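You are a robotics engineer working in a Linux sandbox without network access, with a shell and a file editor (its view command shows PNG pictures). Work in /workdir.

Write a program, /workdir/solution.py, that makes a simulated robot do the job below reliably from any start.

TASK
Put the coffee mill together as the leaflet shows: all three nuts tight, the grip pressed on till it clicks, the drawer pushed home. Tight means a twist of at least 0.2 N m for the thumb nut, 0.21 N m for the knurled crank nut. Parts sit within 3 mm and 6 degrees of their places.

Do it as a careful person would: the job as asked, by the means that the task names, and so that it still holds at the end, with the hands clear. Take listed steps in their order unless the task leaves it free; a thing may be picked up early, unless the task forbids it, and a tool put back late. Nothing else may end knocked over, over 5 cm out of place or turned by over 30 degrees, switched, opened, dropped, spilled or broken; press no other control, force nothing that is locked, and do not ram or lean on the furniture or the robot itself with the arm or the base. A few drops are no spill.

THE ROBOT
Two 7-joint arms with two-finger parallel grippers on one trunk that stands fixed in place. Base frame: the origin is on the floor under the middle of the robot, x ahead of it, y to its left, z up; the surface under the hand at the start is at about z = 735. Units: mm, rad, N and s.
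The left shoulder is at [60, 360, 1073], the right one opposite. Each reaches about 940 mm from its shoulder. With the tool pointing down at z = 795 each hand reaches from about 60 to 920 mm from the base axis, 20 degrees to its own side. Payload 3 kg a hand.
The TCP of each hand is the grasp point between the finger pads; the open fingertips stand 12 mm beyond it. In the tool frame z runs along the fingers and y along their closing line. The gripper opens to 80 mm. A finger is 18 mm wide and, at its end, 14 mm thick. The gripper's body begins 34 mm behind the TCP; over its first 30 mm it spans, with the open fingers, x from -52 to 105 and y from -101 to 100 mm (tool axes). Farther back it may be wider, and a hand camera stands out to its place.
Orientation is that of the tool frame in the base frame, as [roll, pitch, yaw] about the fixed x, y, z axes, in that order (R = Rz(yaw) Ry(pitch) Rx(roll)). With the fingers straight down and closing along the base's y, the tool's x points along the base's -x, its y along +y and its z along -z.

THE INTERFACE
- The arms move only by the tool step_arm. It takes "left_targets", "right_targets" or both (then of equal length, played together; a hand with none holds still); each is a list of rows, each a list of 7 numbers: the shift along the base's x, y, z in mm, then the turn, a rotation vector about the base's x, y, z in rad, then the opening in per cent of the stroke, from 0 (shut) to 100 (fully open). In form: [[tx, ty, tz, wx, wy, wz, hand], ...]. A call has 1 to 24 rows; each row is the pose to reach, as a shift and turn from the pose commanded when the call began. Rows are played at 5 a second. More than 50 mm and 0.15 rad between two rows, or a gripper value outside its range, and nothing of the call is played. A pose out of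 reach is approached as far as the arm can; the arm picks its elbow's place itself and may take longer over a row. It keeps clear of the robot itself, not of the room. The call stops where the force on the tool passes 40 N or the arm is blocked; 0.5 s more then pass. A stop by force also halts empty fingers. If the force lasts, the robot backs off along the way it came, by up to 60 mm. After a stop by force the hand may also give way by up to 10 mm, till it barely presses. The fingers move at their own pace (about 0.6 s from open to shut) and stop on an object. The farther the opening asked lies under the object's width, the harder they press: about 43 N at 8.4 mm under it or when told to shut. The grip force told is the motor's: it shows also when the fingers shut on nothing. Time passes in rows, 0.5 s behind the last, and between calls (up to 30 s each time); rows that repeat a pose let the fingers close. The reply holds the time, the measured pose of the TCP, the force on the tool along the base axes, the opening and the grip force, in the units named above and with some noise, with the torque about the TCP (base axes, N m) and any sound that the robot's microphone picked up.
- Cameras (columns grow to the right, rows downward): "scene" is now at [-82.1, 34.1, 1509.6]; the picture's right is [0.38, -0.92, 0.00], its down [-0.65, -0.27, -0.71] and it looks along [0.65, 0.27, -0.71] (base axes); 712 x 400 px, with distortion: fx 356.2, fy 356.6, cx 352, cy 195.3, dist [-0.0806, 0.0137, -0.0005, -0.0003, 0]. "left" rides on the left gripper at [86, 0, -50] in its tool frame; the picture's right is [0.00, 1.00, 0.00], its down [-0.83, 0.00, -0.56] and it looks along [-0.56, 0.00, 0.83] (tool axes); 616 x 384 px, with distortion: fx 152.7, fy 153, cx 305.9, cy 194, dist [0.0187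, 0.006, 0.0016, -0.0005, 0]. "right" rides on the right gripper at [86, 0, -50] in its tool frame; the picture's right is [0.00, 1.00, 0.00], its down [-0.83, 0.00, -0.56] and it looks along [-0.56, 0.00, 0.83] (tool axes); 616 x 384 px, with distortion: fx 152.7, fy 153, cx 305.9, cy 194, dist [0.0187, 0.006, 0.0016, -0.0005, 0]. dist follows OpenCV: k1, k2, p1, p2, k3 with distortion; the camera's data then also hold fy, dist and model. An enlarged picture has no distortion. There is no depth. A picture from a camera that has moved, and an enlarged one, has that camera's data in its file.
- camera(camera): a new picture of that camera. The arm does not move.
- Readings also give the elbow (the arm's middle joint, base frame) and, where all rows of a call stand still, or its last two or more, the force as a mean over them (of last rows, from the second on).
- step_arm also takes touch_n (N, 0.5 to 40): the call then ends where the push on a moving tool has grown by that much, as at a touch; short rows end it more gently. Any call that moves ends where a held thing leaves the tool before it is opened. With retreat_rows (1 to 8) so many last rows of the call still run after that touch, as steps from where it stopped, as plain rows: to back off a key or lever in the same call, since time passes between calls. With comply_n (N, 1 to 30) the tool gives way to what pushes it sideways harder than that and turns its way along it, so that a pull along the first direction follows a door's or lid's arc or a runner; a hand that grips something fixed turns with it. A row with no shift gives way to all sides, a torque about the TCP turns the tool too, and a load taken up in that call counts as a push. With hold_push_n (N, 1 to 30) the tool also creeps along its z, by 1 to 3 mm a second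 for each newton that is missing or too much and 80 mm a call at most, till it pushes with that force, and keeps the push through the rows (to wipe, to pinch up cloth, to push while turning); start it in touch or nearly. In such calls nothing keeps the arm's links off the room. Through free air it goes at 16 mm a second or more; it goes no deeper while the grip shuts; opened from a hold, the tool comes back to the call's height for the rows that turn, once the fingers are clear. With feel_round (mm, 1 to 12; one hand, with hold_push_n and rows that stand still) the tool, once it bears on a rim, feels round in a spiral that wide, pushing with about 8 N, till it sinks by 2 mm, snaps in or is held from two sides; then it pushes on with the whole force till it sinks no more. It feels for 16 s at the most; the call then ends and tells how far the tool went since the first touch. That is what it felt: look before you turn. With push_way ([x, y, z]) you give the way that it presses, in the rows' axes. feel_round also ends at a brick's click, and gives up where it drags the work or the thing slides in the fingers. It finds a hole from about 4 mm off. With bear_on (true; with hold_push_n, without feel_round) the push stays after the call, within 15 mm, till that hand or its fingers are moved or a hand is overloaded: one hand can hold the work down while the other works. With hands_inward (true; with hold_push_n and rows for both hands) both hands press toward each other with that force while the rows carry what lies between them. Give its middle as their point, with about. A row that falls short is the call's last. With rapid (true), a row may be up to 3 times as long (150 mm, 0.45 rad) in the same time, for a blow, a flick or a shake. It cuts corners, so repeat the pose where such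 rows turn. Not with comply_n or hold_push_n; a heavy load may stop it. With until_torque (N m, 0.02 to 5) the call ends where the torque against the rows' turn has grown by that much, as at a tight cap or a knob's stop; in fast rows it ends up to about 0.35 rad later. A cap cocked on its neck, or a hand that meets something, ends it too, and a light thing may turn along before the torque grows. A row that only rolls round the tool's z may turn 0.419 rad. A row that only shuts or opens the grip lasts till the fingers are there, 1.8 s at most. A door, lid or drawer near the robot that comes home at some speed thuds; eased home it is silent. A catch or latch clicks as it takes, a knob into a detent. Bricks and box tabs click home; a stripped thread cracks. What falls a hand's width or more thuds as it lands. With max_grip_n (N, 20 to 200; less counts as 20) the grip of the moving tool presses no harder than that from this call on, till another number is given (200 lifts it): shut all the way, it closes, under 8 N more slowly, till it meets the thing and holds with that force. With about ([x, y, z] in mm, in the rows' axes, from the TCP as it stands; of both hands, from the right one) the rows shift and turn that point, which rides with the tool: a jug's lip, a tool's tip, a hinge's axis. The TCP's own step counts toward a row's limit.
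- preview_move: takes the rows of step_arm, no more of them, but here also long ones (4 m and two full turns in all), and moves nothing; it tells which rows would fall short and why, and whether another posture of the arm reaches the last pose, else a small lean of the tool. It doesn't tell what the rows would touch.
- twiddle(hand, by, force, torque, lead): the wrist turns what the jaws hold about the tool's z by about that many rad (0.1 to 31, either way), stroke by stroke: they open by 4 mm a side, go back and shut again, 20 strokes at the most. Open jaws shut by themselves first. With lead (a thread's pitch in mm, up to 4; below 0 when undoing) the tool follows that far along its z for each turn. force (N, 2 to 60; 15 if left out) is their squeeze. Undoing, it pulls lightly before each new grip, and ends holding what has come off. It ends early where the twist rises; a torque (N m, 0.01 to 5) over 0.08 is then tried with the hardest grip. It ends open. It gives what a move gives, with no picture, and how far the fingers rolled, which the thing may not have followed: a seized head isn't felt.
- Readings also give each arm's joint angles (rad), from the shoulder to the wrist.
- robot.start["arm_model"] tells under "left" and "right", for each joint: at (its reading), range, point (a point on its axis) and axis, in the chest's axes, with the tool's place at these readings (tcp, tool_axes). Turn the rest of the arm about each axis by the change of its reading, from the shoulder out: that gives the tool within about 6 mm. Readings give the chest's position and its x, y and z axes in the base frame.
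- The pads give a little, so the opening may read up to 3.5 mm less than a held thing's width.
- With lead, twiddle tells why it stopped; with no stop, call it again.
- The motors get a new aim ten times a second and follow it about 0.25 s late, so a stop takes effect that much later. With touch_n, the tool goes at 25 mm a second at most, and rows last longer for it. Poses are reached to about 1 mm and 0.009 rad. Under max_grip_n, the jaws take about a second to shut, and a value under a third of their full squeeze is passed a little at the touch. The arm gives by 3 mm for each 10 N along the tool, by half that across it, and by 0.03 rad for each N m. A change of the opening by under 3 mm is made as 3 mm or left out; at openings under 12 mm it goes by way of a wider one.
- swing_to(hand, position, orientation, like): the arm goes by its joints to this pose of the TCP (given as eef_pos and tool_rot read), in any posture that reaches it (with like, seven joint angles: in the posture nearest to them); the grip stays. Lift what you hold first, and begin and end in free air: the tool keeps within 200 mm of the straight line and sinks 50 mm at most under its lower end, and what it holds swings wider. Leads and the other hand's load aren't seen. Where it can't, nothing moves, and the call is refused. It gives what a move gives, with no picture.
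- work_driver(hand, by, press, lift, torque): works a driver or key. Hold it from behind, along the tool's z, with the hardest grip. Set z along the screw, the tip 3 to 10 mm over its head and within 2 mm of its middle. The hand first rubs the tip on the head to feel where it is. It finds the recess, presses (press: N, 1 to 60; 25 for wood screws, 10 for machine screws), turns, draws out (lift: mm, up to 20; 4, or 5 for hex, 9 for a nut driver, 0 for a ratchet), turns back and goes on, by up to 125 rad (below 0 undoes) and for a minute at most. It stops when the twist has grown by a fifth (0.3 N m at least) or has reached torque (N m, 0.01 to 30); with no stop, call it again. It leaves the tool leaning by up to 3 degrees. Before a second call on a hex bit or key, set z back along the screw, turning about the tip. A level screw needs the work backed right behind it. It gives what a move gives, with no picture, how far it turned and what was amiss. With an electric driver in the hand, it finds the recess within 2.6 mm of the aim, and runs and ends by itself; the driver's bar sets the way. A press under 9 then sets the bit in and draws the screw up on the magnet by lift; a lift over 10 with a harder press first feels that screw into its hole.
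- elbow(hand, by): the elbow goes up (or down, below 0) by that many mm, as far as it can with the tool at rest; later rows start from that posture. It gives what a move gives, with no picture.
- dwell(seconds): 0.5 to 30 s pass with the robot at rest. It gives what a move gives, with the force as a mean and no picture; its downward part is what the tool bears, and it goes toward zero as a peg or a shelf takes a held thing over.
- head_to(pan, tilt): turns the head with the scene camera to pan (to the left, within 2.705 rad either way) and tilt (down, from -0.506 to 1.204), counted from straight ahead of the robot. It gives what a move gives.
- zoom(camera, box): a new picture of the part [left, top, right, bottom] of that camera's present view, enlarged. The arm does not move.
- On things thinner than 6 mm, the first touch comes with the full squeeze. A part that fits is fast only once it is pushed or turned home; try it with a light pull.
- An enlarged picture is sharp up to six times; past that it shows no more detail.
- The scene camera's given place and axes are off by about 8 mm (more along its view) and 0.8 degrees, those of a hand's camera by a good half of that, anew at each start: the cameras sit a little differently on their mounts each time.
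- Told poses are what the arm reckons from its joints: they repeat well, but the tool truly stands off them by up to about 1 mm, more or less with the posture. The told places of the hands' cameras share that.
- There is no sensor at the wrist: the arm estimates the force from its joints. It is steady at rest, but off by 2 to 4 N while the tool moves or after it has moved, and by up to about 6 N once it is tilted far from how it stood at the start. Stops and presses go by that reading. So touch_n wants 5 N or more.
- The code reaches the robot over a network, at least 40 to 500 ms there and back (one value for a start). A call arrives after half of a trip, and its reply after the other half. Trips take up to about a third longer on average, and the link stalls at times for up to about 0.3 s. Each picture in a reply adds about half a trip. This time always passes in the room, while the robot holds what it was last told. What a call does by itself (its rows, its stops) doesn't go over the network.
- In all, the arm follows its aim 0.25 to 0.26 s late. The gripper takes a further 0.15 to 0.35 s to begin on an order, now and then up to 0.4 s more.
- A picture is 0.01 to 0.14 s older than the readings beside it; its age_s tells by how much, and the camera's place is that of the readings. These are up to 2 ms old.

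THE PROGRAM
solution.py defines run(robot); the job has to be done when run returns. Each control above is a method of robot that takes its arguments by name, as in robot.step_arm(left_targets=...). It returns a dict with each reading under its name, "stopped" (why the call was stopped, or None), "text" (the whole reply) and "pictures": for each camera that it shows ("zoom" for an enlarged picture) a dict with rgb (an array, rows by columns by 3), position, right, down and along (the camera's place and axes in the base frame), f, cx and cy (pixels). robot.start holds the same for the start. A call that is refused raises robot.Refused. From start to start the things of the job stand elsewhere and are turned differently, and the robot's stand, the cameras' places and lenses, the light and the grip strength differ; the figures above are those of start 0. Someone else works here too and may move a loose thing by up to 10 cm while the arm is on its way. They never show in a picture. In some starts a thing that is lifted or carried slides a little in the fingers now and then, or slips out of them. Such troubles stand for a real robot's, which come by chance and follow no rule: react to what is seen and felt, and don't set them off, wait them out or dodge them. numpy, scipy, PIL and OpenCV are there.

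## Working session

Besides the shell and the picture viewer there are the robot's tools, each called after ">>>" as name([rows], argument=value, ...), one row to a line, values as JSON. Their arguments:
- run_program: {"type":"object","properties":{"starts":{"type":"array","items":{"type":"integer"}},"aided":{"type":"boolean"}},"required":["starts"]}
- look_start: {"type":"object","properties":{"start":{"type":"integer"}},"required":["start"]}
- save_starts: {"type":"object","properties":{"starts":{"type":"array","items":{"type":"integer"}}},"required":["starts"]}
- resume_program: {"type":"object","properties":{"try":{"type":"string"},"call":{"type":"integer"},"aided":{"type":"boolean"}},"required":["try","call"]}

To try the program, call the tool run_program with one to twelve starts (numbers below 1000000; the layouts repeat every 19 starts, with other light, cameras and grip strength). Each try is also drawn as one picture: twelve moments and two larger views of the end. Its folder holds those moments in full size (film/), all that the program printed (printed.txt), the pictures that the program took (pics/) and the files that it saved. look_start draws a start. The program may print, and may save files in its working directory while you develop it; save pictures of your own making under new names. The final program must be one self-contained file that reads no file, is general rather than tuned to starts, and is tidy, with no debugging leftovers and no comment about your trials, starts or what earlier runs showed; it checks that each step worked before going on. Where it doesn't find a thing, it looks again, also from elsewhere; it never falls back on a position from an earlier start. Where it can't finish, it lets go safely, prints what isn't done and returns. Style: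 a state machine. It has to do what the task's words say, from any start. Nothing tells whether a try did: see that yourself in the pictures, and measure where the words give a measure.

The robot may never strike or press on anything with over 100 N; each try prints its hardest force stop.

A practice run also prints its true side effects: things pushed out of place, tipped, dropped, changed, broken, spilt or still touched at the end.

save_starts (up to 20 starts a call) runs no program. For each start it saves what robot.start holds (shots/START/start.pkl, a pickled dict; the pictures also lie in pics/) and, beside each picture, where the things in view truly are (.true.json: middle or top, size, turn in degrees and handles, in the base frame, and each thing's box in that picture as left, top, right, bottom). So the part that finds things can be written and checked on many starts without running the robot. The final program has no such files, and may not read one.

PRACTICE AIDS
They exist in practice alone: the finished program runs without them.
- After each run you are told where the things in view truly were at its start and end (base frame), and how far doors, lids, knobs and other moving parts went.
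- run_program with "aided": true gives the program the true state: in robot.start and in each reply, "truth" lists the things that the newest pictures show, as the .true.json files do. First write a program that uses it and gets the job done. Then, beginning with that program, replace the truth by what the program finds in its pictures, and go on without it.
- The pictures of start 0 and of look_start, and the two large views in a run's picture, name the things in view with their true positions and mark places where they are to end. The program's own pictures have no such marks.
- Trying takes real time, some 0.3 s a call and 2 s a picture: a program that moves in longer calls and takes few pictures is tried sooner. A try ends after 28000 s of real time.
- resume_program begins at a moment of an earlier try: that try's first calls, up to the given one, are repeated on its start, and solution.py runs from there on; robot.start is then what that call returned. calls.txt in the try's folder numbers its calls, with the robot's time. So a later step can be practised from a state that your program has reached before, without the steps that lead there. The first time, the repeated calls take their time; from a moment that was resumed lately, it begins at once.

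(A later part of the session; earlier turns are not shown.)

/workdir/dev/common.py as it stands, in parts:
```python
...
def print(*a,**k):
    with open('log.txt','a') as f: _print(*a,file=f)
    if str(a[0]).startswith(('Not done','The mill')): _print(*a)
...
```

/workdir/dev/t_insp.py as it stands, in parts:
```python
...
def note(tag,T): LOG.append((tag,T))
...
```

>>> run_program(starts=[95,96,97,98])

```text
start 95: the program ran to its end; ended at 1915 s after 1039 calls; force stops 0; side effects: none; picture: runs/075_start95/film.png
truly, at the start (base frame, mm): coffee mill case middle [547.0, 468.0, 808.0], turned 179.0 degrees; ring burr middle [541.0, 595.0, 748.0], turned 174.0 degrees; burr spindle middle [636.0, 631.0, 804.0], turned -102.0 degrees; brass mill hopper middle [619.0, 771.0, 757.0], turned 122.0 degrees; bearing bridge middle [416.0, 692.0, 740.0], turned -78.0 degrees; mill crank middle [684.0, 20.0, 748.0], turned -81.0 degrees; wooden mill drawer middle [700.0, 383.0, 754.0], turned -179.0 degrees; thumb nut middle [536.0, 314.0, 742.0], turned 99.0 degrees; thumb nut middle [506.0, 114.0, 742.0], turned -45.0 degrees; knurled crank nut middle [610.0, 280.0, 745.0], turned -130.0 degrees; crank grip middle [571.0, 121.0, 752.0], turned 9.0 degrees; table up button middle [345.0, 40.0, 692.0], slid to -0.0 (shut 0.0, open 2.0); table down button middle [345.0, -3.0, 692.0], slid to -0.0 (shut 0.0, open 2.0); spindle block middle [636.0, 631.0, 742.0], turned -102.0 degrees
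truly, at the end (base frame, mm): coffee mill case middle [545.0, 468.0, 808.0], turned 179.0 degrees; ring burr middle [545.0, 468.0, 814.0], turned 179.0 degrees; burr spindle middle [545.0, 469.0, 852.0], turned -103.0 degrees; brass mill hopper middle [544.0, 469.0, 837.0], turned 52.0 degrees; bearing bridge middle [546.0, 469.0, 866.0], turned -1.0 degrees; mill crank middle [505.0, 470.0, 904.0], turned 179.0 degrees; wooden mill drawer middle [546.0, 490.0, 766.0], turned 179.0 degrees; thumb nut middle [605.0, 467.0, 878.0], turned -4.0 degrees; thumb nut middle [485.0, 470.0, 878.0], turned -45.0 degrees; knurled crank nut middle [545.0, 469.0, 913.0], turned 98.0 degrees; crank grip middle [463.0, 471.0, 916.0], turned 53.0 degrees
truly, parts that move: table up button slides from 0 (shut) to 2 (open) mm: -0 at the start, -0 to -0 on the way, -0 at the end; table down button slides from 0 (shut) to 2 (open) mm: -0 at the start, -0 to -0 on the way, -0 at the end; sit-stand table top slides from 0 (shut) to 400 (open) mm: -0 at the start, -0 to -0 on the way, -0 at the end
fit: the left arm did not arrive (stopped in row 3 (left hand): the held thing left the tool; the commanded pose is now the measured one)
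The mill is put together.

start 96: the program ran to its end; ended at 1520 s after 789 calls; force stops 0; side effects: none; picture: runs/075_start96/film.png
truly, at the start (base frame, mm): coffee mill case middle [788.0, 288.0, 808.0], turned -103.0 degrees; ring burr middle [669.0, 590.0, 748.0], turned -47.0 degrees; burr spindle middle [551.0, 479.0, 804.0], turned -87.0 degrees; brass mill hopper middle [588.0, 759.0, 757.0], turned -167.0 degrees; bearing bridge middle [473.0, 698.0, 740.0], turned 64.0 degrees; mill crank middle [544.0, 190.0, 748.0], turned 0.0 degrees; wooden mill drawer middle [561.0, 332.0, 754.0], turned -71.0 degrees; thumb nut middle [460.0, 69.0, 742.0], turned -16.0 degrees; thumb nut middle [469.0, -88.0, 742.0], turned 136.0 degrees; knurled crank nut middle [652.0, 36.0, 745.0], turned 165.0 degrees; crank grip middle [594.0, -65.0, 752.0], turned -109.0 degrees; spindle block middle [551.0, 479.0, 742.0], turned -87.0 degrees; table up button middle [395.0, -60.0, 692.0], slid to -0.0 (shut 0.0, open 2.0); table down button middle [395.0, -103.0, 692.0], slid to -0.0 (shut 0.0, open 2.0)
truly, at the end (base frame, mm): coffee mill case middle [789.0, 287.0, 808.0], turned -104.0 degrees; ring burr middle [788.0, 287.0, 814.0], turned -104.0 degrees; burr spindle middle [788.0, 287.0, 852.0], turned -105.0 degrees; brass mill hopper middle [789.0, 287.0, 837.0], turned -178.0 degrees; bearing bridge middle [789.0, 288.0, 866.0], turned -104.0 degrees; mill crank middle [779.0, 249.0, 904.0], turned -104.0 degrees; wooden mill drawer middle [767.0, 293.0, 766.0], turned -104.0 degrees; thumb nut middle [803.0, 345.0, 878.0], turned 8.0 degrees; thumb nut middle [774.0, 229.0, 878.0], turned 154.0 degrees; knurled crank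 nut middle [788.0, 287.0, 913.0], turned -163.0 degrees; crank grip middle [768.0, 208.0, 917.0], turned -76.0 degrees
truly, parts that move: table up button slides from 0 (shut) to 2 (open) mm: -0 at the start, -0 to -0 on the way, -0 at the end; table down button slides from 0 (shut) to 2 (open) mm: -0 at the start, -0 to -0 on the way, -0 at the end; sit-stand table top slides from 0 (shut) to 400 (open) mm: -0 at the start, -0 to -0 on the way, -0 at the end
fetch: the bridge is not where it was
fit: the left arm did not arrive (stopped in row 3 (left hand): the held thing left the tool; the commanded pose is now the measured one)
The mill is put together.

start 97: the program ran to its end; ended at 1555 s after 853 calls; force stops 0; side effects: none; picture: runs/075_start97/film.png
truly, at the start (base frame, mm): coffee mill case middle [626.0, 311.0, 808.0], turned -163.0 degrees; ring burr middle [459.0, 700.0, 748.0], turned 71.0 degrees; burr spindle middle [654.0, 555.0, 804.0], turned -89.0 degrees; brass mill hopper middle [611.0, 743.0, 757.0], turned 163.0 degrees; bearing bridge middle [479.0, 548.0, 740.0], turned 78.0 degrees; mill crank middle [637.0, -55.0, 748.0], turned -12.0 degrees; wooden mill drawer middle [436.0, 376.0, 754.0], turned 177.0 degrees; thumb nut middle [584.0, 64.0, 742.0], turned 51.0 degrees; thumb nut middle [718.0, 156.0, 742.0], turned -121.0 degrees; knurled crank nut middle [396.0, 183.0, 745.0], turned 21.0 degrees; crank grip middle [458.0, 85.0, 752.0], turned -107.0 degrees; table up button middle [345.0, -10.0, 692.0], slid to -0.0 (shut 0.0, open 2.0); table down button middle [345.0, -53.0, 692.0], slid to -0.0 (shut 0.0, open 2.0)
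truly, at the end (base frame, mm): coffee mill case middle [626.0, 311.0, 808.0], turned -163.0 degrees; ring burr middle [625.0, 312.0, 814.0], turned 17.0 degrees; burr spindle middle [625.0, 311.0, 852.0], turned -86.0 degrees; brass mill hopper middle [625.0, 312.0, 837.0], turned 121.0 degrees; bearing bridge middle [626.0, 312.0, 866.0], turned -163.0 degrees; mill crank middle [587.0, 299.0, 904.0], turned -162.0 degrees; wooden mill drawer middle [619.0, 332.0, 766.0], turned -163.0 degrees; thumb nut middle [568.0, 294.0, 878.0], turned 80.0 degrees; thumb nut middle [683.0, 329.0, 878.0], turned -133.0 degrees; knurled crank nut middle [625.0, 311.0, 913.0], turned -150.0 degrees; crank grip middle [546.0, 286.0, 916.0], turned -93.0 degrees
truly, parts that move: table up button slides from 0 (shut) to 2 (open) mm: -0 at the start, -0 to -0 on the way, -0 at the end; table down button slides from 0 (shut) to 2 (open) mm: -0 at the start, -0 to -0 on the way, -0 at the end; sit-stand table top slides from 0 (shut) to 400 (open) mm: -0 at the start, -0 to -0 on the way, -0 at the end
The mill is put together.

start 98: the program ran to its end; ended at 1882 s after 759 calls; force stops 0; side effects: none; picture: runs/075_start98/film.png
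truly, at the start (base frame, mm): coffee mill case middle [768.0, 334.0, 808.0], turned -124.0 degrees; ring burr middle [488.0, 385.0, 748.0], turned -129.0 degrees; burr spindle middle [577.0, 527.0, 804.0], turned -79.0 degrees; brass mill hopper middle [558.0, 753.0, 757.0], turned -146.0 degrees; bearing bridge middle [690.0, 681.0, 740.0], turned -56.0 degrees; mill crank middle [580.0, 101.0, 748.0], turned -61.0 degrees; wooden mill drawer middle [720.0, 148.0, 754.0], turned 125.0 degrees; thumb nut middle [546.0, 261.0, 742.0], turned 162.0 degrees; thumb nut middle [751.0, -8.0, 742.0], turned -94.0 degrees; knurled crank nut middle [493.0, 245.0, 745.0], turned 175.0 degrees; crank grip middle [463.0, 44.0, 752.0], turned -156.0 degrees; spindle block middle [577.0, 527.0, 742.0], turned -79.0 degrees; table up button middle [345.0, -10.0, 692.0], slid to -0.0 (shut 0.0, open 2.0); table down button middle [345.0, -53.0, 692.0], slid to -0.0 (shut 0.0, open 2.0); sit-stand table top middle [696.0, 395.0, 688.0], slid to -0.0 (shut 0.0, open 400.0)
truly, at the end (base frame, mm): coffee mill case middle [766.0, 333.0, 808.0], turned -126.0 degrees; ring burr middle [766.0, 333.0, 814.0], turned -126.0 degrees; burr spindle middle [766.0, 333.0, 852.0], turned -136.0 degrees; brass mill hopper middle [765.0, 333.0, 837.0], turned 28.0 degrees; bearing bridge middle [766.0, 333.0, 866.0], turned -126.0 degrees; mill crank middle [742.0, 300.0, 904.0], turned -126.0 degrees; wooden mill drawer middle [748.0, 345.0, 766.0], turned -126.0 degrees; thumb nut middle [802.0, 381.0, 878.0], turned 81.0 degrees; thumb nut middle [731.0, 284.0, 878.0], turned -113.0 degrees; knurled crank nut middle [765.0, 332.0, 913.0], turned 18.0 degrees; crank grip middle [717.0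, 265.0, 916.0], turned -120.0 degrees
truly, parts that move: table up button slides from 0 (shut) to 2 (open) mm: -0 at the start, -0 to -0 on the way, -0 at the end; table down button slides from 0 (shut) to 2 (open) mm: -0 at the start, -0 to -0 on the way, -0 at the end; sit-stand table top slides from 0 (shut) to 400 (open) mm: -0 at the start, -0 to -0 on the way, -0 at the end
fetch: the hopper is not where it was
The mill is put together.
```

```bash
cd /workdir; cmp solution.py runs/075_start98/solution.py && cmp solution.py runs/074_start106/solution.py && echo same; grep -c "note(\|open(\|truth" solution.py; timeout 20 python3 - <<'E'
import numpy as np,cv2,glob
# case x,y,yaw | ring spindle hopper bridge knurled | crank drawer thumbA thumbB grip | crank yaw
D={106:(524,398,177,524,398,523,399,523,398,523,398,522,399,483,401,525,420,584,395,464,401,440,403,177),
107:(641,371,-40,641,371,641,371,641,372,641,372,642,371,672,346,626,354,595,409,687,332,705,319,-39),
108:(606,480,-87,606,481,605,480,605,481,605,481,605,480,607,440,584,479,603,540,609,420,609,398,-88),
110:(668,394,-176,668,394,667,393,668,394,667,394,665,393,626,390,667,416,728,398,608,390,584,386,-175),
95:(545,468,179,545,468,545,469,544,469,546,469,545,469,505,470,546,490,605,467,485,470,463,471,179),
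96:(789,287,-104,788,287,788,287,789,287,789,288,788,287,779,249,767,293,803,345,774,229,768,208,-104),
97:(626,311,-163,625,312,625,311,625,312,626,312,625,311,587,299,619,332,683,329,568,294,546,286,-162),
98:(766,333,-126,766,333,766,333,765,333,766,333,765,332,742,300,748,345,802,381,731,284,717,265,-126)}
nom=np.array([(0,0)]*5+[(40,0),(0,-22),(-60,0),(60,0),(82,0)]); print('ring spindle hopper bridge knurled crank drawer thumb thumb grip')
ims=[]
for s,v in D.items():
    a=np.radians(v[2]); R=np.array([[np.cos(a),-np.sin(a)],[np.sin(a),np.cos(a)]]); P=(np.reshape(v[3:23],(10,2))-v[:2])@R-nom
    print(s,np.linalg.norm(P,axis=1).round(1),'on carrier: nut %.1f crank %.1f grip %.1f'%tuple(np.linalg.norm(P[i]-P[k]) for i,k in((4,1),(5,1),(9,5))),'crank deg',v[23]-v[2])
    f=sorted(glob.glob(f'runs/07[45]_start{s}/film/*'))[-1]; im=cv2.resize(cv2.imread(f),(460,320)); cv2.putText(im,str(s),(5,20),0,.7,(0,255,0),2); ims.append(im)
cv2.imwrite('/tmp/end.png',np.vstack([np.hstack(ims[:4]),np.hstack(ims[4:])]))
E
```

```text
same
0
ring spindle hopper bridge knurled crank drawer thumb thumb grip
106 [0.  1.4 1.  1.  2.2 1.4 0.2 0.2 0.2 2.2] on carrier: nut 1.0 crank 0.1 grip 1.1 crank deg 0
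107 [0.  0.  1.  1.  1.  0.8 0.9 0.6 0.4 1.4] on carrier: nut 1.0 crank 0.8 grip 0.8 crank deg 1
108 [1.  1.  1.4 1.4 1.  1.1 0.2 0.2 0.2 1.3] on carrier: nut 0.0 crank 0.1 grip 0.2 crank deg -1
110 [0.  1.4 0.  1.  3.2 2.4 0.5 0.2 0.2 3.2] on carrier: nut 2.0 crank 1.1 grip 1.1 crank deg 1
95 [0.  1.  1.4 1.4 1.  1.3 0.6 0.  1.  1.6] on carrier: nut 0.0 crank 0.3 grip 0.3 crank deg 0
96 [1.  1.  0.  1.  1.  0.9 0.9 0.6 0.5 1.3] on carrier: nut 0.0 crank 1.1 grip 0.9 crank deg 0
97 [1.4 1.  1.4 1.  1.  0.8 0.6 0.6 0.8 1.9] on carrier: nut 0.0 crank 0.4 grip 1.1 crank deg 1
98 [0.  0.  1.  0.  1.4 0.8 1.  0.9 0.5 1.8] on carrier: nut 1.4 crank 0.8 grip 1.1 crank deg 0
```

View /tmp/end.png

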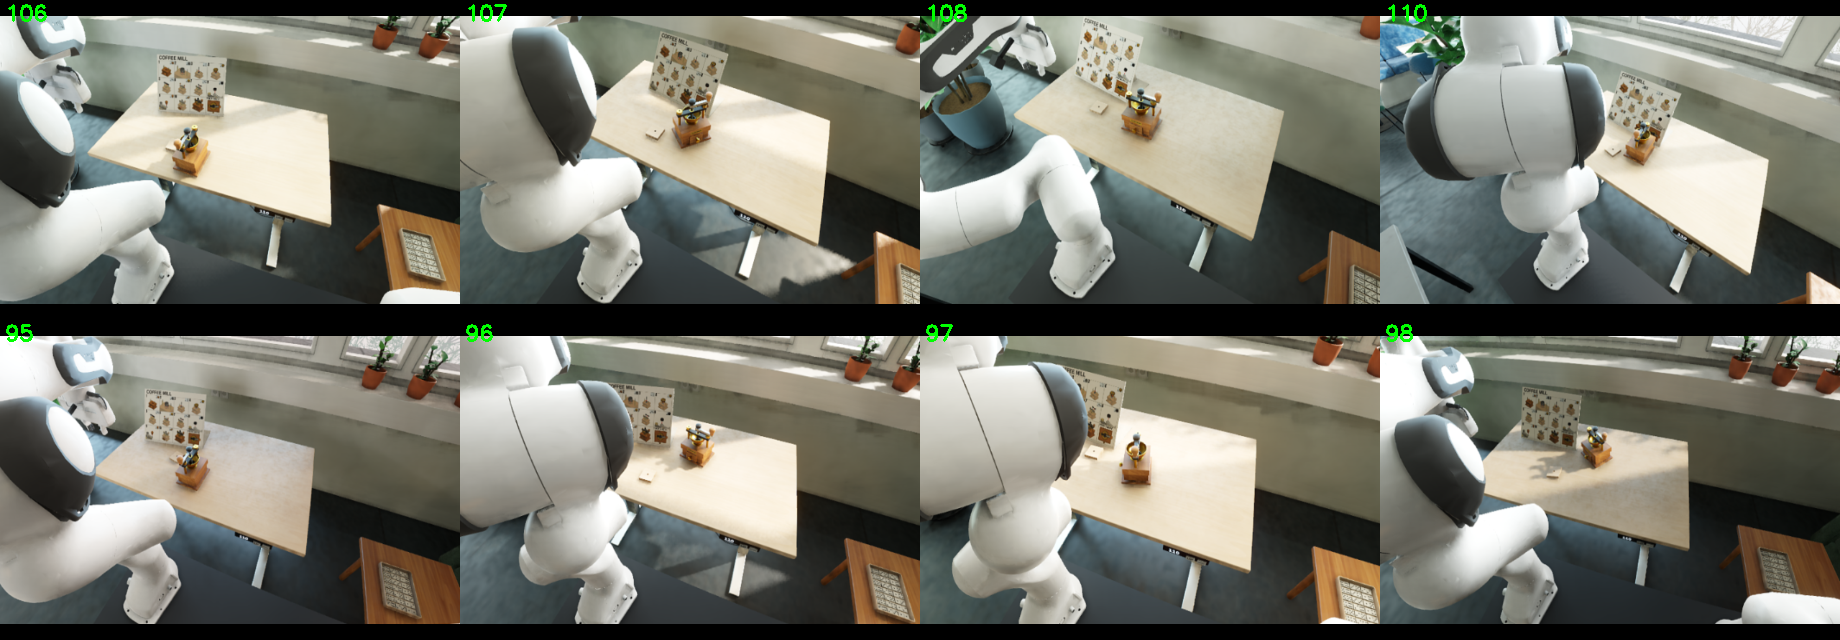

